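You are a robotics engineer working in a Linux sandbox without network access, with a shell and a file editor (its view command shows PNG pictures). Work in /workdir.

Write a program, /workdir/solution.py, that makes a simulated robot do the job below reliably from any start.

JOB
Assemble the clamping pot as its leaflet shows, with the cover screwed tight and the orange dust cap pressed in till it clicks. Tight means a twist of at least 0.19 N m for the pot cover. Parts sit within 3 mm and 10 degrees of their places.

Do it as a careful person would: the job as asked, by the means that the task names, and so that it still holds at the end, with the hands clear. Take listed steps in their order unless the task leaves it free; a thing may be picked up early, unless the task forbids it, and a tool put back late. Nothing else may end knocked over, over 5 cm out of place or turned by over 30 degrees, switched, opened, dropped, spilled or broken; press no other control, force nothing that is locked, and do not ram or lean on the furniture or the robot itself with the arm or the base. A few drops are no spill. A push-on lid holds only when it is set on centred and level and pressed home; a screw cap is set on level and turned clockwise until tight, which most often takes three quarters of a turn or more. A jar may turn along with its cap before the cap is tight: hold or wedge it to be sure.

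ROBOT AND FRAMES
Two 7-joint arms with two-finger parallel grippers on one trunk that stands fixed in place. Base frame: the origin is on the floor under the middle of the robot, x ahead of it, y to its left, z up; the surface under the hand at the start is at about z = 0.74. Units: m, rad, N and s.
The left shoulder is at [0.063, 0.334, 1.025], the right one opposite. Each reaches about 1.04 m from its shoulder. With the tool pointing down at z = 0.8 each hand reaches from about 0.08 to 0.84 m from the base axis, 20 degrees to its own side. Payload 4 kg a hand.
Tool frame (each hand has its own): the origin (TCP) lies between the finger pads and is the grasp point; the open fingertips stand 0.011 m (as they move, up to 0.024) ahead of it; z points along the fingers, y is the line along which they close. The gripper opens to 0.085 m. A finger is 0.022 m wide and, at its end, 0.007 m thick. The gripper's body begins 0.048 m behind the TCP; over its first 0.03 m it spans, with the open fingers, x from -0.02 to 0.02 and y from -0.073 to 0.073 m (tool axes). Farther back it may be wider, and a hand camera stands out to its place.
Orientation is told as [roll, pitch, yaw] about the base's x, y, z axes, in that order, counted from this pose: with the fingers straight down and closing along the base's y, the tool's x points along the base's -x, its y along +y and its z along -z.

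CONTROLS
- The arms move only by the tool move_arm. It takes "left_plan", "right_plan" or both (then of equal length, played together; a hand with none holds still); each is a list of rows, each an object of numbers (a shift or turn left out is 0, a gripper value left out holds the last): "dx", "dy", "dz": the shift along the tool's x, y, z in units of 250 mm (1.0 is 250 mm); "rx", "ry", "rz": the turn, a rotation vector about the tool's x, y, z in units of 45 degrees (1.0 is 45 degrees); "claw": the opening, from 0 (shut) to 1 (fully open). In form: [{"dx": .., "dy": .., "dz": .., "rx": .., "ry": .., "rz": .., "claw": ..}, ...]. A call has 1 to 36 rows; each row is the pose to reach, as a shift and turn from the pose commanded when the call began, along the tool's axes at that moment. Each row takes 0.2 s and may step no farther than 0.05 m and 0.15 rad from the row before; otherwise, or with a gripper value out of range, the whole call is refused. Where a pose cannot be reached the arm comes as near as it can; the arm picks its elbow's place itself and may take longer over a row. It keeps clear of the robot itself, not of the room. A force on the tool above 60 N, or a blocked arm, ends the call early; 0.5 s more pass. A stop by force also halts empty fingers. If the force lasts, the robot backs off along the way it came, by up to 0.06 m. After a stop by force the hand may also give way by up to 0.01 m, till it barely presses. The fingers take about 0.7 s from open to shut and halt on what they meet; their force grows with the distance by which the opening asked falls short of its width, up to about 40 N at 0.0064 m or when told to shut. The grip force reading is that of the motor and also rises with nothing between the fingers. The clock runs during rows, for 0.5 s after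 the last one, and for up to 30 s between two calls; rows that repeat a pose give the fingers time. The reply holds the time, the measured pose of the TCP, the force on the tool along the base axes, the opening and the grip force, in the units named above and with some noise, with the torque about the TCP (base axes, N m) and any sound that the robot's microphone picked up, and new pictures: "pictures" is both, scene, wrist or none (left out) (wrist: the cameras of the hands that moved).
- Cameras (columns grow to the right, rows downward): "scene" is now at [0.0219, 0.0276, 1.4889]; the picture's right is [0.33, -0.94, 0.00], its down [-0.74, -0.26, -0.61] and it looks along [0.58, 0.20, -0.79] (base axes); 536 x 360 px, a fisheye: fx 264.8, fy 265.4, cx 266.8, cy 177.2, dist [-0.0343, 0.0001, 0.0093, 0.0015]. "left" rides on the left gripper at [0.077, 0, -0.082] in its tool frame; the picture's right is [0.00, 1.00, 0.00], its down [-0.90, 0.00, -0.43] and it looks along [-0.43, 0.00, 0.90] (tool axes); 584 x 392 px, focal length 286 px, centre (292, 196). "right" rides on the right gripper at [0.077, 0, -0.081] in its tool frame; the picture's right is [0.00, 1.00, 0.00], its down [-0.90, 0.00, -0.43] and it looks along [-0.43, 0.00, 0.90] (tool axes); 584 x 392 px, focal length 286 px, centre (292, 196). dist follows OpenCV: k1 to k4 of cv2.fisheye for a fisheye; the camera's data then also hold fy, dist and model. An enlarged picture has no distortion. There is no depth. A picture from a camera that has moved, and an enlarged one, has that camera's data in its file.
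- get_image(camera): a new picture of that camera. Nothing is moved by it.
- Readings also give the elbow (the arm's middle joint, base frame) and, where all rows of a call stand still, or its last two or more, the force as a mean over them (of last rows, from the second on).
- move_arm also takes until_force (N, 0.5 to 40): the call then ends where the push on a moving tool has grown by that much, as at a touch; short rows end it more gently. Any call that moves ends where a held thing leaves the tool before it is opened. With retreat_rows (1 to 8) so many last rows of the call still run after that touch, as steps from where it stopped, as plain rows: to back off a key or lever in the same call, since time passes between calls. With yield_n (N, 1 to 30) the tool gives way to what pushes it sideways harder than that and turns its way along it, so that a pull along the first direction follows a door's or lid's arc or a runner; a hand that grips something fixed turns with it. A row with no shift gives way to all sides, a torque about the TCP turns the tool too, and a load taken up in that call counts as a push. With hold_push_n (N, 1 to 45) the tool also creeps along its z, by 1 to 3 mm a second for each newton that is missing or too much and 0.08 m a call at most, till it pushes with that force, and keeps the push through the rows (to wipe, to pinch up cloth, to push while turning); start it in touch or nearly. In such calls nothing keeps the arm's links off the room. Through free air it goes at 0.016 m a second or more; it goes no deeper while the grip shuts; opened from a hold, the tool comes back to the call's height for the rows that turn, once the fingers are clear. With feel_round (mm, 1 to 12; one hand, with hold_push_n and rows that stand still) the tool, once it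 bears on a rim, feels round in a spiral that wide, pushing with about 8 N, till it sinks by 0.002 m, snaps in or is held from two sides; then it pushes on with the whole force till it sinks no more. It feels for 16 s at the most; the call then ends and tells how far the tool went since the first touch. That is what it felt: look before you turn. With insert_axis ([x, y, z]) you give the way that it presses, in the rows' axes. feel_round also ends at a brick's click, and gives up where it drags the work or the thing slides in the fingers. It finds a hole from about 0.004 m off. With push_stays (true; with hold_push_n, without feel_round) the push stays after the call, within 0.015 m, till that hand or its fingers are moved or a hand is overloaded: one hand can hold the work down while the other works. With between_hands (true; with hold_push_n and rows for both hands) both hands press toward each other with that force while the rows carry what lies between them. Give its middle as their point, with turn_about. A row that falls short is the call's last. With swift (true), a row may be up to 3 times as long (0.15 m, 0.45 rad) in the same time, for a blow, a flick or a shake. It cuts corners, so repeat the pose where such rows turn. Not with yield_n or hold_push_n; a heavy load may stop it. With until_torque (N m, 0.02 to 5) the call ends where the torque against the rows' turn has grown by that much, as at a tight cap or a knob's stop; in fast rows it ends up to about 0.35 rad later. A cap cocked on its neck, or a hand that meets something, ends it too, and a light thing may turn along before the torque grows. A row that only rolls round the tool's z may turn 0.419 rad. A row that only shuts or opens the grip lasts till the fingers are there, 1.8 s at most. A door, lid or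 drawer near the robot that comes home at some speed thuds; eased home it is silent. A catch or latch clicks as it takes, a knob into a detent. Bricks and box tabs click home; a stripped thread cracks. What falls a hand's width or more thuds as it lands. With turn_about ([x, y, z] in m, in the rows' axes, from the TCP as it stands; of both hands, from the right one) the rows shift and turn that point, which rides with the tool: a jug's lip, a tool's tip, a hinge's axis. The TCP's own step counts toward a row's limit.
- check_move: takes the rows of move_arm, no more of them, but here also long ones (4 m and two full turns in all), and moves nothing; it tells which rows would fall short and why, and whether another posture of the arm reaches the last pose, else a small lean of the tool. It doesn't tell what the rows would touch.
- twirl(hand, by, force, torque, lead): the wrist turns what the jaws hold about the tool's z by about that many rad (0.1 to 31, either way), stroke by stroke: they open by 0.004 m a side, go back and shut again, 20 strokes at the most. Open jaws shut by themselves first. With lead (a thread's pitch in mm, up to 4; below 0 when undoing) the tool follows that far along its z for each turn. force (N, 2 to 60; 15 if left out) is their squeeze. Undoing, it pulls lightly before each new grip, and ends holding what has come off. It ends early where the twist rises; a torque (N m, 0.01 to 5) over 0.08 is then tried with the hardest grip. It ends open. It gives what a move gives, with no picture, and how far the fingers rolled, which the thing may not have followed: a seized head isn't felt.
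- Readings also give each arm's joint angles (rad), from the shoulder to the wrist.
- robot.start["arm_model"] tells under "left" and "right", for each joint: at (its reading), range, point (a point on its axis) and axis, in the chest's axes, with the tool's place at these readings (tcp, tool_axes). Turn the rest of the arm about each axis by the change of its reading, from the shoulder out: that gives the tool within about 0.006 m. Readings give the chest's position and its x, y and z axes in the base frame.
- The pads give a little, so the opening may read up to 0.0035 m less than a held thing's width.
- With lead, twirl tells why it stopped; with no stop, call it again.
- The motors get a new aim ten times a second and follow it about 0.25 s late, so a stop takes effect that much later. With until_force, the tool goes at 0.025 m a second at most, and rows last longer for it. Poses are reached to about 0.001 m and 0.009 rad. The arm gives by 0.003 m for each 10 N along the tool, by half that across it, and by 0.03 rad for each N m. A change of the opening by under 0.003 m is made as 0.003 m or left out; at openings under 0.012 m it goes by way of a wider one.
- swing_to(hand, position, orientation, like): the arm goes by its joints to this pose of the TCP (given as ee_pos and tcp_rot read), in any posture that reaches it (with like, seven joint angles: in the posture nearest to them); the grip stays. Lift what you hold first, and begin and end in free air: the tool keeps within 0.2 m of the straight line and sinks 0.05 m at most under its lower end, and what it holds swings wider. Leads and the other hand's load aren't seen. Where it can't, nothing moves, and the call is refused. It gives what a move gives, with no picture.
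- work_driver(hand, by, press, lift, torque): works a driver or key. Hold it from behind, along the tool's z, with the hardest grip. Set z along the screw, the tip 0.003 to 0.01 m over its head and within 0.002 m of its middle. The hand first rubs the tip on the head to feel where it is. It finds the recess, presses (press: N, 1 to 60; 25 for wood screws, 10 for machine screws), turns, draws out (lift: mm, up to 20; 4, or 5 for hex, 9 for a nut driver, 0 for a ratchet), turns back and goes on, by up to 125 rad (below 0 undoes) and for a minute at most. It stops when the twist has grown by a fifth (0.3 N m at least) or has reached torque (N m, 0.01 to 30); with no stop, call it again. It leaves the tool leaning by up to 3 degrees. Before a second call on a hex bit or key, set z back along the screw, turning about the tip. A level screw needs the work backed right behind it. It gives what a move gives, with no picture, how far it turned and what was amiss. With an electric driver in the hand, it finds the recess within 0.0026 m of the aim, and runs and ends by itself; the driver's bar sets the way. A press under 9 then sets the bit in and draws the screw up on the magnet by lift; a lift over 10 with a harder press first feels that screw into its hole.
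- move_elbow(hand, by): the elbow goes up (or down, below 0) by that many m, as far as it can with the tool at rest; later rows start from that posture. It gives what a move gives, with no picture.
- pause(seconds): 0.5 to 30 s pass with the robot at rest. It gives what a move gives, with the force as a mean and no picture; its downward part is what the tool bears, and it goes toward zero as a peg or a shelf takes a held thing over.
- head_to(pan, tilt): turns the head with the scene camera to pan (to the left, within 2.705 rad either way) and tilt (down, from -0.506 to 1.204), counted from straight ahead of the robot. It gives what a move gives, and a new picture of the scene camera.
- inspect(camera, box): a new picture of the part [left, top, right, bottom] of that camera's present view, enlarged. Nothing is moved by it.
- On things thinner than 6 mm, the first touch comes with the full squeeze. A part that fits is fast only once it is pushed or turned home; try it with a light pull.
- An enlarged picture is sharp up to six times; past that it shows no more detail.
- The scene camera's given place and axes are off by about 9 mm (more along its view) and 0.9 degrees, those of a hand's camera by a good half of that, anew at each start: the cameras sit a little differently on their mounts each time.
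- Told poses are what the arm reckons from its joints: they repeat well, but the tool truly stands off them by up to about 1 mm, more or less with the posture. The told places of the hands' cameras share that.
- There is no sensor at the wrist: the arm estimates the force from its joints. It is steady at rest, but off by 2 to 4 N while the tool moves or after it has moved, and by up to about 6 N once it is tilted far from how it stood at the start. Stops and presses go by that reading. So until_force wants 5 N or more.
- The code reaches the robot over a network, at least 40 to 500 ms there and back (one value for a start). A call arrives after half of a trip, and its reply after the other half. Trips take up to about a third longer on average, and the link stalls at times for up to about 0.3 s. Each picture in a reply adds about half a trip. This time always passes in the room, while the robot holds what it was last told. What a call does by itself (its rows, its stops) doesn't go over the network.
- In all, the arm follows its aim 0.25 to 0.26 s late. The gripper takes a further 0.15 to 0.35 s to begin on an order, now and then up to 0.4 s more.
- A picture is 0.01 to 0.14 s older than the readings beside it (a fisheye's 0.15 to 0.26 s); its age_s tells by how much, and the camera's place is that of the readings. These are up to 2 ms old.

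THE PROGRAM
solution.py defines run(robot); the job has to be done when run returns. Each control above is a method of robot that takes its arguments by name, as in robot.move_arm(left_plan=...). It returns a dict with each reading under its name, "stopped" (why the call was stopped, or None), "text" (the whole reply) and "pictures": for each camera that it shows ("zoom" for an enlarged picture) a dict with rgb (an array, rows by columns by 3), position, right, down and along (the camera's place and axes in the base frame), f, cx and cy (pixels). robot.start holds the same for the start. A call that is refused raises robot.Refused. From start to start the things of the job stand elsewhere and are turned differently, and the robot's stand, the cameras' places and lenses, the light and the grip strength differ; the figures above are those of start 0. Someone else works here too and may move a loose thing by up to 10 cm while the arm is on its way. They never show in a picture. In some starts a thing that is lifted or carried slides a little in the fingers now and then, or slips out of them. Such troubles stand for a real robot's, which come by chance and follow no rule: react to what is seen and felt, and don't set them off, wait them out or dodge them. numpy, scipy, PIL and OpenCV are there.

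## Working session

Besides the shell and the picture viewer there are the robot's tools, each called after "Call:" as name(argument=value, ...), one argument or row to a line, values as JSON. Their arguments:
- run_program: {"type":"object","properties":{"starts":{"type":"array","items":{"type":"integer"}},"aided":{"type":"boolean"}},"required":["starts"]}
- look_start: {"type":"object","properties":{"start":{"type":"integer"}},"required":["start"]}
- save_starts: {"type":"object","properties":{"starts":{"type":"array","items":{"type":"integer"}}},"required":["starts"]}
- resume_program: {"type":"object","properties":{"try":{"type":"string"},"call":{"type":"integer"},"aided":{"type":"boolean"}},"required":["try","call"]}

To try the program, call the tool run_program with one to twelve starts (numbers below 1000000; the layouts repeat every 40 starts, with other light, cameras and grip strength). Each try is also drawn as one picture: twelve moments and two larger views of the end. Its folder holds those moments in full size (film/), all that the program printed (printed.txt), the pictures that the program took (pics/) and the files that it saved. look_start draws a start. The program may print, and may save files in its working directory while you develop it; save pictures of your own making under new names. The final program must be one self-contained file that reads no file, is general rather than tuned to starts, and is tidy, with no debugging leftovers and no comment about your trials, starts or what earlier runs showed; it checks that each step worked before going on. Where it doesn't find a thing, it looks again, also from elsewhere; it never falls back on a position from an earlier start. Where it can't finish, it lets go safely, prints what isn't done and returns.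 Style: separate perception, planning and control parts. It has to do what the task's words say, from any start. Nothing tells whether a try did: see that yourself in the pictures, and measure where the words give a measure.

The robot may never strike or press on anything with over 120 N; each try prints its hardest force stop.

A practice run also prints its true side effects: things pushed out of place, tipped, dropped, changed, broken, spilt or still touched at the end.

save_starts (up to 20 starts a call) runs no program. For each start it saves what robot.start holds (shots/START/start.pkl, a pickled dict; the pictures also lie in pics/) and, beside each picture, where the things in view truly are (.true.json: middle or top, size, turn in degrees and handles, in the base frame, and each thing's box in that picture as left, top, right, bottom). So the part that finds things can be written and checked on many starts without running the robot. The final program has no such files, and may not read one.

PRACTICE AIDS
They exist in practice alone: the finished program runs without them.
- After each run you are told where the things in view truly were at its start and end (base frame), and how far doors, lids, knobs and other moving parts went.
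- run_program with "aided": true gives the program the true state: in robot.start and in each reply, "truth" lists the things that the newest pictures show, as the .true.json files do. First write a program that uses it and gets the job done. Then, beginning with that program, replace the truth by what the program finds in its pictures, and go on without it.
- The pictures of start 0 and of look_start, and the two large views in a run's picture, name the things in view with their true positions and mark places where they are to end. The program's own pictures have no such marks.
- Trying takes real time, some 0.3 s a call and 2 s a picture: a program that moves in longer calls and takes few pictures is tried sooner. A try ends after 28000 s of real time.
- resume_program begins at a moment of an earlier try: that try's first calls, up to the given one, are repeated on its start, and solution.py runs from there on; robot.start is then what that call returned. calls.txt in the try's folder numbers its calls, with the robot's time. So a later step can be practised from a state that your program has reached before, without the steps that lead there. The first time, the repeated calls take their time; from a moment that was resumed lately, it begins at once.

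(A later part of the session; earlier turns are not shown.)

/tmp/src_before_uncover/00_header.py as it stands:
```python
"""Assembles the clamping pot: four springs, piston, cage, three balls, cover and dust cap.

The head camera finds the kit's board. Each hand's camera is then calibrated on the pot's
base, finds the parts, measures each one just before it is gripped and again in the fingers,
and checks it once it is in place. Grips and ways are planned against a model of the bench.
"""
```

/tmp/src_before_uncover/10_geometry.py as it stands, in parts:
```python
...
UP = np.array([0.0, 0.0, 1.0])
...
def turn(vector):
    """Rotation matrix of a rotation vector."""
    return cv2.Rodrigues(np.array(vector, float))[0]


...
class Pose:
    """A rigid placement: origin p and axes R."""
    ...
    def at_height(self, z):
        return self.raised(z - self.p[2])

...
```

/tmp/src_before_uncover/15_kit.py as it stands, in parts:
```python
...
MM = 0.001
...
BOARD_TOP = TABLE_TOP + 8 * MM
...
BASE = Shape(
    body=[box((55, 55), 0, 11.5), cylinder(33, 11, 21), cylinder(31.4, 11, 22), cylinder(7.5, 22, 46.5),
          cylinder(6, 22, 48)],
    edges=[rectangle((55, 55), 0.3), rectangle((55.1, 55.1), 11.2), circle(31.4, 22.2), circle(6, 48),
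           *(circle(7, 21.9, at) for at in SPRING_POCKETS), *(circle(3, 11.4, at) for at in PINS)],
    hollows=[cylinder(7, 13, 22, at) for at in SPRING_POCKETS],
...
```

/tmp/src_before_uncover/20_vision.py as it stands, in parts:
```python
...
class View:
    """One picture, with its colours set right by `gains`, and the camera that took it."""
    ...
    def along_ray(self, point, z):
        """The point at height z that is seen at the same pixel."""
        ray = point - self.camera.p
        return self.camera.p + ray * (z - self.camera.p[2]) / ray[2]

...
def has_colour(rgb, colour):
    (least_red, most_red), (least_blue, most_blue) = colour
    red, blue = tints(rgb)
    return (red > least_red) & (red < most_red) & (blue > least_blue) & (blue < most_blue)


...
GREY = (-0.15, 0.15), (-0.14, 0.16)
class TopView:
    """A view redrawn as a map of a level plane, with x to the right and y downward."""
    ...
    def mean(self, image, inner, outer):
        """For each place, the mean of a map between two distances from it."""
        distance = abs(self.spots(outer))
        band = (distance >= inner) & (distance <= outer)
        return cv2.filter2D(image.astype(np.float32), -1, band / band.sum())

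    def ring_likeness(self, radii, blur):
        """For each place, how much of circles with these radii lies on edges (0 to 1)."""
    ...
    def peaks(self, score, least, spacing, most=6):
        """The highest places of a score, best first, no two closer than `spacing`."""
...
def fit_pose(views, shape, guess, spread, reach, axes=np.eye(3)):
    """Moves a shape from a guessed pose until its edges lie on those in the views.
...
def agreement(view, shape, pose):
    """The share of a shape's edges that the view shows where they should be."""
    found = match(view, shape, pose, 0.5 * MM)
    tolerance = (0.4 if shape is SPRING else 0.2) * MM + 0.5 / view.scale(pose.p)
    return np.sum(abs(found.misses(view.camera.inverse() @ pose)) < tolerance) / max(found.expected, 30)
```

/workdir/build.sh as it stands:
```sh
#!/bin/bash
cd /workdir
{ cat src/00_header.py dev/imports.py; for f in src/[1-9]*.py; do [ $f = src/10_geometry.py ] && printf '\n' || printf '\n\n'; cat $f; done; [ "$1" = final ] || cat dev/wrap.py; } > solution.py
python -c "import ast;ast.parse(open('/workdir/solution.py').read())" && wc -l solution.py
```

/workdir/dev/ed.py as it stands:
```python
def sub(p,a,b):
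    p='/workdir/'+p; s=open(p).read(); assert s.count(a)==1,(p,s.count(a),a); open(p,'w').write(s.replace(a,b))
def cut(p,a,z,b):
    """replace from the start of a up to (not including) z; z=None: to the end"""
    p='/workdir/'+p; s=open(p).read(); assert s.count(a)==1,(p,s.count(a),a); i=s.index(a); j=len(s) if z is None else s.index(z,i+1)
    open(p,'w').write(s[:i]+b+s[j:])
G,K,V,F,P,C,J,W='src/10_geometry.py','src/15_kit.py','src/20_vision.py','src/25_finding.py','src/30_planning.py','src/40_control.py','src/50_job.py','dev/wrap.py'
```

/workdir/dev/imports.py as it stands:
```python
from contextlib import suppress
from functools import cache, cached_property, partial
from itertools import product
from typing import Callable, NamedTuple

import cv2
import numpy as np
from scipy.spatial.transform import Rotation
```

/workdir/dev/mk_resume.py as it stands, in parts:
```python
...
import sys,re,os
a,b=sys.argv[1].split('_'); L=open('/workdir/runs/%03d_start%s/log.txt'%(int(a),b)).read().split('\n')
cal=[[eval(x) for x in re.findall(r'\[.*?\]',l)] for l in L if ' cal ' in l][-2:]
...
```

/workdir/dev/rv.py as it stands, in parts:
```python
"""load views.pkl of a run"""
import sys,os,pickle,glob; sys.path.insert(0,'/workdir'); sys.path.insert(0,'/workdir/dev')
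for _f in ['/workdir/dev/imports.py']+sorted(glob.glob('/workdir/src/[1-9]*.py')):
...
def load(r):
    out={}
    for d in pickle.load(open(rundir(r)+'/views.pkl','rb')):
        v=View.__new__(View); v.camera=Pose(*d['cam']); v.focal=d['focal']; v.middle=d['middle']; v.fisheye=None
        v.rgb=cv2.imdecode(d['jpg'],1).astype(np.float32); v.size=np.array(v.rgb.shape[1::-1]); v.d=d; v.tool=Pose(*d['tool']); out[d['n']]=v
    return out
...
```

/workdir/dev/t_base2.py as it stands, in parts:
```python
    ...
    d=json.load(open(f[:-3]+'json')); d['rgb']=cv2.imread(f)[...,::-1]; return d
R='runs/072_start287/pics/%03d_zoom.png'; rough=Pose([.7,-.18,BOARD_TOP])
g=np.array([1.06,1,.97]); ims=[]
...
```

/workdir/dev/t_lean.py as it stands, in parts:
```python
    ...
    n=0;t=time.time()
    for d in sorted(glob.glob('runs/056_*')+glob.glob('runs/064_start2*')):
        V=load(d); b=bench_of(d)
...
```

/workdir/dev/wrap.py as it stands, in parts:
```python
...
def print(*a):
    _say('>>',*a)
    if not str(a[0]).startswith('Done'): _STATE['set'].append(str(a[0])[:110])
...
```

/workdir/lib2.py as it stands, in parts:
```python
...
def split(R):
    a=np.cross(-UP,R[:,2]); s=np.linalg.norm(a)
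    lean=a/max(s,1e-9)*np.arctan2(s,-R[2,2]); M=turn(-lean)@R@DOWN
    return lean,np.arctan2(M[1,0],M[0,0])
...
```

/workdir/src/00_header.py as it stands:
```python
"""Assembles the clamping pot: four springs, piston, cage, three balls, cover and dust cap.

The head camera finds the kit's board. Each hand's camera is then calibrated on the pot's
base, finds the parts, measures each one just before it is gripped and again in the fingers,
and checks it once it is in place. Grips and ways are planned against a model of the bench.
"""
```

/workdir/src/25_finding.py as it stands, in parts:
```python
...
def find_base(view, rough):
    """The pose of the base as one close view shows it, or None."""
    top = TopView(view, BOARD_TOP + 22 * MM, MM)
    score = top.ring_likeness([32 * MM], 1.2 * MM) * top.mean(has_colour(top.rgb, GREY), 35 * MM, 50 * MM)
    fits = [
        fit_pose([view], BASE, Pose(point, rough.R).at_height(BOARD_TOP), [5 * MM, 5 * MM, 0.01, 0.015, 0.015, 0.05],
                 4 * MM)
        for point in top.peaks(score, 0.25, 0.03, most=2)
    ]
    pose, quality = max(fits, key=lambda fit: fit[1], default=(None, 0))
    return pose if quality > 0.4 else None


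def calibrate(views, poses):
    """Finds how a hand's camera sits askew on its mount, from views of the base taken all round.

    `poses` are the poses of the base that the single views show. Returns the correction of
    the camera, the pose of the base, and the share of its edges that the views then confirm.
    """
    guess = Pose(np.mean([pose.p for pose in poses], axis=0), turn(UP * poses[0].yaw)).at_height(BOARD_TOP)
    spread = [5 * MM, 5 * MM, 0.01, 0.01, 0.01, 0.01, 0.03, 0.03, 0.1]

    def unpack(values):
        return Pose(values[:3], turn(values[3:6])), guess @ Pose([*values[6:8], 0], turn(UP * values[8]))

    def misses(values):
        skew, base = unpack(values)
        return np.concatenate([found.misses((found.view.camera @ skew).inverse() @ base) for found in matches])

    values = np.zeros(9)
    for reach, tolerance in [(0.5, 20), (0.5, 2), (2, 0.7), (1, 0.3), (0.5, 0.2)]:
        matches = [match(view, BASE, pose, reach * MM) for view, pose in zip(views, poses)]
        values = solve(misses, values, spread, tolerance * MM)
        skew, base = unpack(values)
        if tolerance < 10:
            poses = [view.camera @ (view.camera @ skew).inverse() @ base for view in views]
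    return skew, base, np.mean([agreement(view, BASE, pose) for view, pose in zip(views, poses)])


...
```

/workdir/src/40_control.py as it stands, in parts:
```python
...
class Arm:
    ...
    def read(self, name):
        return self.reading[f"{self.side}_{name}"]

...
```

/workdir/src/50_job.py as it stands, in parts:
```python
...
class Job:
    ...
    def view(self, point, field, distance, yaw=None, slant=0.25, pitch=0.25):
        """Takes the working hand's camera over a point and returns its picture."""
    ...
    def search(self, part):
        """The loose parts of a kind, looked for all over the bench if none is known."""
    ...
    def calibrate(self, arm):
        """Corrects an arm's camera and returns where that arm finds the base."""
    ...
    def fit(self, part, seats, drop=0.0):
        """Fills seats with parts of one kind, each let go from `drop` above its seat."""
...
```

View /workdir/v/a.png

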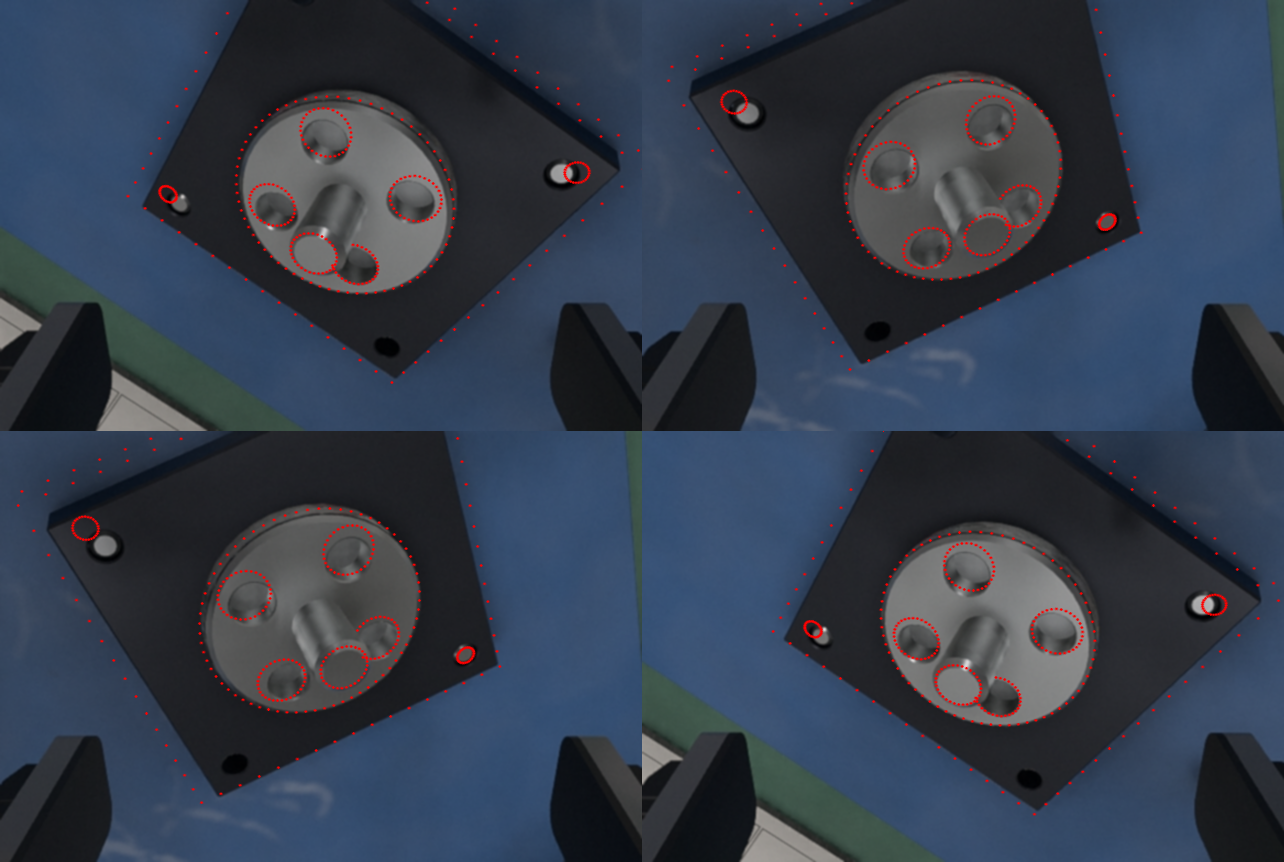

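```bash
cd /workdir && python - <<'E'
import sys; sys.path.insert(0,'dev')
from ed import *
cut(F,'''    fits = [
        fit_pose([view], BASE, Pose(point, rough.R)''','''def calibrate(views, poses)''','''    bosses = [view.along_ray(point, point[2] + depth * MM)
              for point, depth in product(top.peaks(score, 0.25, 0.03, most=2), (0, -12, 12))]
    spread = [5 * MM, 5 * MM, 0.01, 0.015, 0.015, 0.05]
    fits = [fit_pose([view], BASE, Pose(boss - UP * 22 * MM, rough.R), spread, 4 * MM) for boss in bosses]
    pose, quality = max(fits, key=lambda fit: fit[1], default=(None, 0))
    return pose if quality > 0.4 else None


''')
E
cat > dev/t_base3.py <<'E'
import sys,json,glob,re,time; sys.path.insert(0,'/workdir/dev')
from rv import *
def old(view,rough):
    top = TopView(view, BOARD_TOP + 22 * MM, MM)
    score = top.ring_likeness([32 * MM], 1.2 * MM) * top.mean(has_colour(top.rgb, GREY), 35 * MM, 50 * MM)
    return max([fit_pose([view], BASE, Pose(p, rough.R).at_height(BOARD_TOP), [5 * MM, 5 * MM, 0.01, 0.015, 0.015, 0.05],4 * MM)[1] for p in top.peaks(score, 0.25, 0.03, most=2)],default=0)
def new(v,rough):
    p=find_base(v,rough); return agreement(v,BASE,p) if p else 0
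def pic(f):
    d=json.load(open(f[:-3]+'json')); d['rgb']=cv2.imread(f)[...,::-1]; return d
rough=Pose([.7,-.18,BOARD_TOP],turn(UP*.01))
V=[View(pic('runs/072_start287/pics/%03d_zoom.png'%n),np.array([1.06,1,.97])) for n in (36,38,41,43,46,57,62,73,78)]
print([(round(old(v,rough),2),round(new(v,rough),2)) for v in V].__repr__().replace('np.float64',''))
O=[];N=[];t=time.time()
for d in sorted(glob.glob('runs/06[348]_*')+glob.glob('runs/070_*')+glob.glob('runs/056_*')):
    cal=[int(re.search(r'#(\d+)',l).group(1)) for l in open(d+'/log.txt') if ' cal ' in l]; L=load(d); ks=sorted(L)
    for c in cal:
        for k in [k for k in ks if k<=c][-5:]: O.append(old(L[k],rough)); N.append(new(L[k],rough))
O,N=np.array(O),np.array(N); print(len(O),time.time()-t,'old',np.sort(O)[:14].round(2),'new',np.sort(N)[:14].round(2))
E
python dev/t_base3.py
```

```text
[((0.99), (0.99)), ((1.0), (1.0)), ((0.39), (0.97)), ((1.0), (1.0)), ((0.44), (0.89)), ((0.39), (0.97)), ((0.41), (0.87)), ((0.41), (0.97)), ((0.48), (0.88))]
460 48.52359414100647 old [0.4  0.46 0.46 0.55 0.58 0.6  0.61 0.61 0.63 0.64 0.67 0.78 0.83 0.86] new [0.83 0.86 0.86 0.87 0.87 0.87 0.88 0.88 0.88 0.89 0.89 0.89 0.89 0.89]
```

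```bash
cd /workdir && sed -i 's/    return pose if quality > 0.4 else None\r\?$/    return pose if quality > 0.6 else None/' src/25_finding.py && grep -n "quality > 0.[46] else" src/25_finding.py; python - <<'E'
import glob,re,collections,numpy as np
D=[d for d in sorted(glob.glob('runs/0[5-7]*')) if int(d[5:8]) in (52,53,54,55,56,58,63,64,68,70) and glob.glob(d+'/log.txt')]
print(len(D))
cal=[];meas=collections.defaultdict(list);inh=[];H=[];S=collections.Counter();rolled=[]
for d in D:
    for l in open(d+'/log.txt'):
        if ' cal ' in l: cal.append((float(l.split('q')[-1]),int(l.split('cal')[1].split()[0])))
        m=re.search(r'measure (\w+).* q([\d.]+)',l)
        if m: meas[m.group(1)].append((float(m.group(2)),d[5:]+l.split()[1]))
        m=re.search(r'inhand.* q([\d.]+)',l)
        if m: inh.append((float(m.group(1)),d[5:]+l.split()[1]))
        m=re.search(r'height (\S+)',l)
        if m: H.append(m.group(1))
        if 'Setback' in l: S[l.split('Setback:')[1].strip()[:60]]+=1
print('cal',sorted(cal)[:10],collections.Counter(c[1] for c in cal))
for k,v in meas.items(): print(k,len(v),[(a,b.replace('start','')) for a,b in sorted(v) if a<.55 and '412' not in b][:14])
print('inhand',len(inh),[(a,b.replace('start','')) for a,b in sorted(inh)[:12]])
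print(collections.Counter(H).most_common())
for k,v in S.most_common(): print(v,k)
E
```

```text
69:    return pose if quality > 0.6 else None
422:    return pose.p[2] - seat.p[2] if quality > 0.4 else None
89
cal [(0.84, 5), (0.88, 5), (0.9, 5), (0.9, 5), (0.93, 5), (0.93, 5), (0.94, 5), (0.94, 5), (0.94, 5), (0.94, 5)] Counter({5: 172, 4: 2})
spring 411 [(0.0, '054_219#64'), (0.0, '058_252#69'), (0.0, '064_248#43'), (0.0, '068_253#71'), (0.09, '064_489#145'), (0.17, '064_489#150'), (0.23, '064_489#140'), (0.29, '064_489#167'), (0.31, '064_489#172'), (0.37, '064_489#162'), (0.4, '064_489#155')]
piston 86 []
cage 92 [(0.0, '055_235#169')]
ball 287 []
cover 81 []
dust 81 []
inhand 1127 [(0.46, '056_244#134'), (0.49, '052_200#125'), (0.49, '052_211#128'), (0.49, '055_224#122'), (0.49, '055_233#173'), (0.51, '052_203#131'), (0.51, '054_213#149'), (0.51, '054_214#128'), (0.51, '064_250#184'), (0.54, '054_213#151'), (0.54, '068_253#160'), (0.56, '054_214#293')]
[('0.4', 23), ('0.3', 20), ('0.5', 15), ('0.6', 14), ('0.7', 11), ('0.2', 10), ('0.8', 7), ('0.1', 6), ('1.1', 6), ('2.0', 6), ('1.0', 5), ('1.5', 5), ('1.4', 5), ('1.6', 4), ('0.9', 4), ('1.7', 3), ('1.3', 2), ('1.9', 2), ('1.2', 2), ('1.8', 2), ('2.6', 1), ('-0.1', 1), ('2.3', 1), ('0.0', 1)]
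17 the part slipped out of the fingers
11 the ball is no longer where it was
9 the spring doesn't look as it did from above
8 the ball doesn't look as it did from above
5 the fingers closed to 0 mm on the spring
5 there is no way to take the ball
4 the base is not seen clearly
3 the spring is no longer where it was
3 the fingers closed to 0 mm on the ball
3 the ball can't be pushed on
3 the ball doesn't show in front of the cloth
2 the fingers met something over the cage
2 the cage is no longer where it was
2 the fingers closed to 2 mm on the ball
2 there is no way to take the spring
1 the fingers closed to 0 mm on the dust cap
1 the spring doesn't go into its place
1 the cage doesn't look as it did from above
1 the fingers closed to 0 mm on the cover
1 the cover is no longer where it was
1 the fingers closed to 0 mm on the cage
```

```bash
cd /workdir && python - <<'E'
import glob,re,collections,numpy as np
D=[d for d in sorted(glob.glob('runs/0[5-7]*')) if int(d[5:8]) in (52,53,54,55,56,58,63,64,68,70) and glob.glob(d+'/log.txt')]
C=[];K=[];snap=0;R=[]
for d in D:
    L=open(d+'/log.txt').read(); h=re.findall(r'height (\S+)',L)
    if len(h)>=2: C.append((float(h[0]),d[5:])); K.append(float(h[-1])); snap+='snap' in L
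    r=re.findall(r'fingers rolled: ([\d.]+)',L)
    if r: R.append(round(sum(map(float,r)),1))
    if 'not seen clearly' in L: print(d,L.count('Setback: the base is not'))
print('cover',sorted(C)[:3],sorted(C)[-8:]); print('cap',sorted(K)[:5],sorted(K)[-8:],'snap',snap,len(K)); print(sorted(R)[:5],sorted(R)[-5:])
E
grep -B2 -A3 "twirl" runs/070_start264/log.txt | cut -c1-220; grep -i "snap" runs/070_start264/log.txt | cut -c1-200
```

```text
runs/054_start224 4
cover [(-0.1, '056_start236'), (0.0, '058_start249'), (0.1, '054_start217')] [(0.6, '056_start238'), (0.6, '056_start243'), (0.6, '063_start449'), (0.6, '064_start250'), (0.7, '052_start207'), (0.7, '052_start211'), (0.7, '054_start221'), (0.7, '070_start612')]
cap [0.2, 0.3, 0.3, 0.4, 0.4] [2.0, 2.0, 2.0, 2.0, 2.0, 2.0, 2.3, 2.6] snap 78 78
[18.3, 18.3, 18.3, 18.3, 18.3] [19.0, 19.0, 19.0, 19.1, 19.2]
 512.7 #287   home [0.3, -0.5, -0.0] 0.004
 515.0 #288   feel False dz -0.1 dxy [-0.5, 0.3] F [0.0, -3.0, 2.0]
 515.0 #289     twirl  ['fingers rolled: 12.008'] 
 567.4 #290     twirl the twist at the wrist rose to the torque asked for ['fingers rolled: 6.301'] 
 613.5 #291   fingers 65.5 -> 65.9
 617.0 #293   fingers 85.0 -> 84.7
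 617.0 #294   height 0.4 
 646.5 #311     move_arm  ['heard: snap'] snap
```

```bash
cd /workdir && cat > solution.py <<'E'
import numpy as np
def run(robot):
    s=min(('left','right'),key=lambda s:robot.start[s+'_ee_pos'][2])
    def yaw():
        o=robot.get_image(camera=s); return [t.get('turn',t) for t in o['truth'] if t['name']=='pot cover']
    o=robot.move_arm(**{s+'_plan':[dict(claw=0.)]*3}); t0=o[s+'_ft_torque'][2]; print(yaw(),end=' ')
    for k in range(30):
        o=robot.move_arm(**{s+'_plan':[dict(rz=.003/.785)]*3}); t=o[s+'_ft_torque'][2]-t0
        if k%2: print('%.2f'%t,end=' ')
        if abs(t)>.25: break
    print('final %.2f after %.1f deg'%(t,np.degrees(.003*(k+1))),yaw())
    robot.move_arm(**{s+'_plan':[dict(claw=.8)]*3})
E
```

```text
(no output)
```

Call:
resume_program(
  try="070_start264",
  call=290,
  aided=true,
)

```text
start 264: the program ran to its end; ended at 618 s after 5 calls; force stops 0; side effects: none; picture: runs/073_start264/film.png
truly, at the start (base frame, m): die spring middle [0.589, 0.293, 0.759], turned 122.0 degrees; die spring middle [0.474, 0.294, 0.759], turned 51.0 degrees; die spring middle [0.645, 0.168, 0.759], turned -149.0 degrees; die spring middle [0.666, 0.11, 0.759], turned -173.0 degrees; pot piston middle [0.414, 0.259, 0.756], turned -22.0 degrees; ball cage middle [0.411, 0.165, 0.753], turned -89.0 degrees; steel ball middle [0.593, 0.187, 0.766], turned 123.0 degrees; steel ball middle [0.614, 0.331, 0.746], turned 96.0 degrees; steel ball middle [0.463, 0.126, 0.754], turned 150.0 degrees; pot cover middle [0.59, -0.199, 0.783], turned -90.0 degrees; dust cap middle [0.616, -0.299, 0.759], turned -25.0 degrees; sliding jaw middle [0.61, 0.478, 0.751], turned 92.0 degrees;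 clamping knob middle [0.697, 0.458, 0.758], turned -90.0 degrees; fixed jaw middle [0.61, 0.542, 0.751], turned 92.0 degrees; aluminium billet middle [0.701, 0.54, 0.757], turned 2.0 degrees; pot kit board middle [0.52, -0.03, 0.75], turned -90.0 degrees
truly, at the end (base frame, m): die spring middle [0.535, -0.045, 0.772], turned 174.0 degrees; die spring middle [0.565, -0.045, 0.772], turned 21.0 degrees; die spring middle [0.535, -0.015, 0.772], turned -171.0 degrees; die spring middle [0.566, -0.015, 0.772], turned -115.0 degrees; pot piston middle [0.55, -0.03, 0.791], turned -22.0 degrees; ball cage middle [0.55, -0.03, 0.799], turned -90.0 degrees; steel ball middle [0.54, -0.013, 0.804], turned 107.0 degrees; steel ball middle [0.541, -0.048, 0.804], turned 108.0 degrees; steel ball middle [0.57, -0.03, 0.804], turned 145.0 degrees; pot cover middle [0.55, -0.03, 0.795], turned -90.0 degrees; dust cap middle [0.616, -0.299, 0.759], turned -25.0 degrees; clamping pot base middle [0.55, -0.03, 0.772], turned -90.0 degrees; pot kit board middle [0.52, -0.03, 0.75], turned -90.0 degrees; leaflet middle [0.843, -0.157, 0.873], turned -100.0 degrees; towel middle [0.796, 0.195, 0.759], its own corners [[0.779, 0.186, 0.741], [0.737, 0.111, 0.752], [0.846, 0.11, 0.741], [0.881, 0.313, 0.741]], 25% lying open; fixed jaw middle [0.61, 0.542, 0.751], turned 92.0 degrees
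[{'name': 'pot cover', 'centre': [0.55, -0.03, 0.795], 'size': [0.075, 0.075, 0.07], 'yaw': -90.0, 'tilt': 0, 'foot_top_z': [0.76, 0.831]}] final 0.27 after 0.2 deg [{'name': 'pot cover', 'centre': [0.55, -0.03, 0.795], 'size': [0.075, 0.075, 0.07], 'yaw': -90.0, 'tilt': 0, 'foot_top_z': [0.76, 0.831]}]
```

```bash
cd /workdir && cat > solution.py <<'E'
import numpy as np
def run(robot):
    s=min(('left','right'),key=lambda s:robot.start[s+'_ee_pos'][2])
    def yaw():
        o=robot.get_image(camera=s); return [t['yaw'] for t in o['truth'] if t['name']=='pot cover'][0]
    o=robot.move_arm(**{s+'_plan':[dict(claw=0.)]*3}); o=robot.pause(seconds=1); y0=o[s+'_tcp_rot'][2]; print('t0 %.2f'%o[s+'_ft_torque'][2],yaw(),end=' | ')
    c=0
    for d in [.004]*4+[-.016]+[-.004]*4+[-.02,-.05,-.1]:
        robot.move_arm(**{s+'_plan':[dict(rz=d/.785)]*3}); o=robot.pause(seconds=1); c+=d
        print('cmd %.3f tool %.3f T %.2f cover %s'%(c,y0-o[s+'_tcp_rot'][2],o[s+'_ft_torque'][2],yaw()),end=' | ')
    robot.move_arm(**{s+'_plan':[dict(claw=.8)]*3})
E
```

```text
(no output)
```

Call:
resume_program(
  try="070_start264",
  call=290,
  aided=true,
)

```text
start 264: the program ran to its end; ended at 655 s after 40 calls; force stops 0; side effects: none; picture: runs/074_start264/film.png
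truly, at the start (base frame, m): die spring middle [0.589, 0.293, 0.759], turned 122.0 degrees; die spring middle [0.474, 0.294, 0.759], turned 51.0 degrees; die spring middle [0.645, 0.168, 0.759], turned -149.0 degrees; die spring middle [0.666, 0.11, 0.759], turned -173.0 degrees; pot piston middle [0.414, 0.259, 0.756], turned -22.0 degrees; ball cage middle [0.411, 0.165, 0.753], turned -89.0 degrees; steel ball middle [0.593, 0.187, 0.766], turned 123.0 degrees; steel ball middle [0.614, 0.331, 0.746], turned 96.0 degrees; steel ball middle [0.463, 0.126, 0.754], turned 150.0 degrees; pot cover middle [0.59, -0.199, 0.783], turned -90.0 degrees; dust cap middle [0.616, -0.299, 0.759], turned -25.0 degrees; sliding jaw middle [0.61, 0.478, 0.751], turned 92.0 degrees; clamping knob middle [0.697, 0.458, 0.758], turned -90.0 degrees; fixed jaw middle [0.61, 0.542, 0.751], turned 92.0 degrees; aluminium billet middle [0.701, 0.54, 0.757], turned 2.0 degrees; pot kit board middle [0.52, -0.03, 0.75], turned -90.0 degrees
truly, at the end (base frame, m): ball cage middle [0.55, -0.03, 0.799], turned -90.0 degrees; steel ball middle [0.54, -0.013, 0.804], turned 107.0 degrees; pot cover middle [0.55, -0.03, 0.795], turned -80.0 degrees; dust cap middle [0.616, -0.299, 0.759], turned -25.0 degrees; clamping pot base middle [0.55, -0.03, 0.772], turned -90.0 degrees; pot kit board middle [0.52, -0.03, 0.75], turned -90.0 degrees; leaflet middle [0.843, -0.157, 0.873], turned -100.0 degrees; towel middle [0.796, 0.195, 0.759], its own corners [[0.779, 0.186, 0.741], [0.737, 0.111, 0.752], [0.846, 0.11, 0.741], [0.881, 0.313, 0.741]], 25% lying open; fixed jaw middle [0.61, 0.542, 0.751], turned 92.0 degrees; sliding jaw middle [0.61, 0.478, 0.751], turned 92.0 degrees
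t0 0.08 -90.0 | cmd 0.004 tool 0.000 T 0.33 cover -90.0 | cmd 0.008 tool 0.000 T 0.35 cover -90.0 | cmd 0.012 tool 0.001 T 0.61 cover -90.0 | cmd 0.016 tool 0.001 T 0.60 cover -90.0 | cmd 0.000 tool 0.000 T 0.09 cover -90.0 | cmd -0.004 tool 0.000 T 0.05 cover -90.0 | cmd -0.008 tool 0.000 T 0.07 cover -90.0 | cmd -0.012 tool -0.004 T -0.10 cover -90.0 | cmd -0.016 tool -0.006 T -0.07 cover -90.0 | cmd -0.036 tool -0.023 T -0.26 cover -89.0 | cmd -0.086 tool -0.074 T -0.20 cover -86.0 | cmd -0.186 tool -0.173 T -0.22 cover -80.0 |
```

```bash
cd /workdir && ./build.sh final && diff /tmp/final_v1.py solution.py; awk 'length>120' solution.py; cp solution.py /tmp/final_v2.py
```

```text
2100 solution.py
636,640c636,639
<     fits = [
<         fit_pose([view], BASE, Pose(point, rough.R).at_height(BOARD_TOP), [5 * MM, 5 * MM, 0.01, 0.015, 0.015, 0.05],
<                  4 * MM)
<         for point in top.peaks(score, 0.25, 0.03, most=2)
<     ]
---
>     bosses = [view.along_ray(point, point[2] + depth * MM)
>               for point, depth in product(top.peaks(score, 0.25, 0.03, most=2), (0, -12, 12))]
>     spread = [5 * MM, 5 * MM, 0.01, 0.015, 0.015, 0.05]
>     fits = [fit_pose([view], BASE, Pose(boss - UP * 22 * MM, rough.R), spread, 4 * MM) for boss in bosses]
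642c641
<     return pose if quality > 0.4 else None
---
>     return pose if quality > 0.6 else None
```

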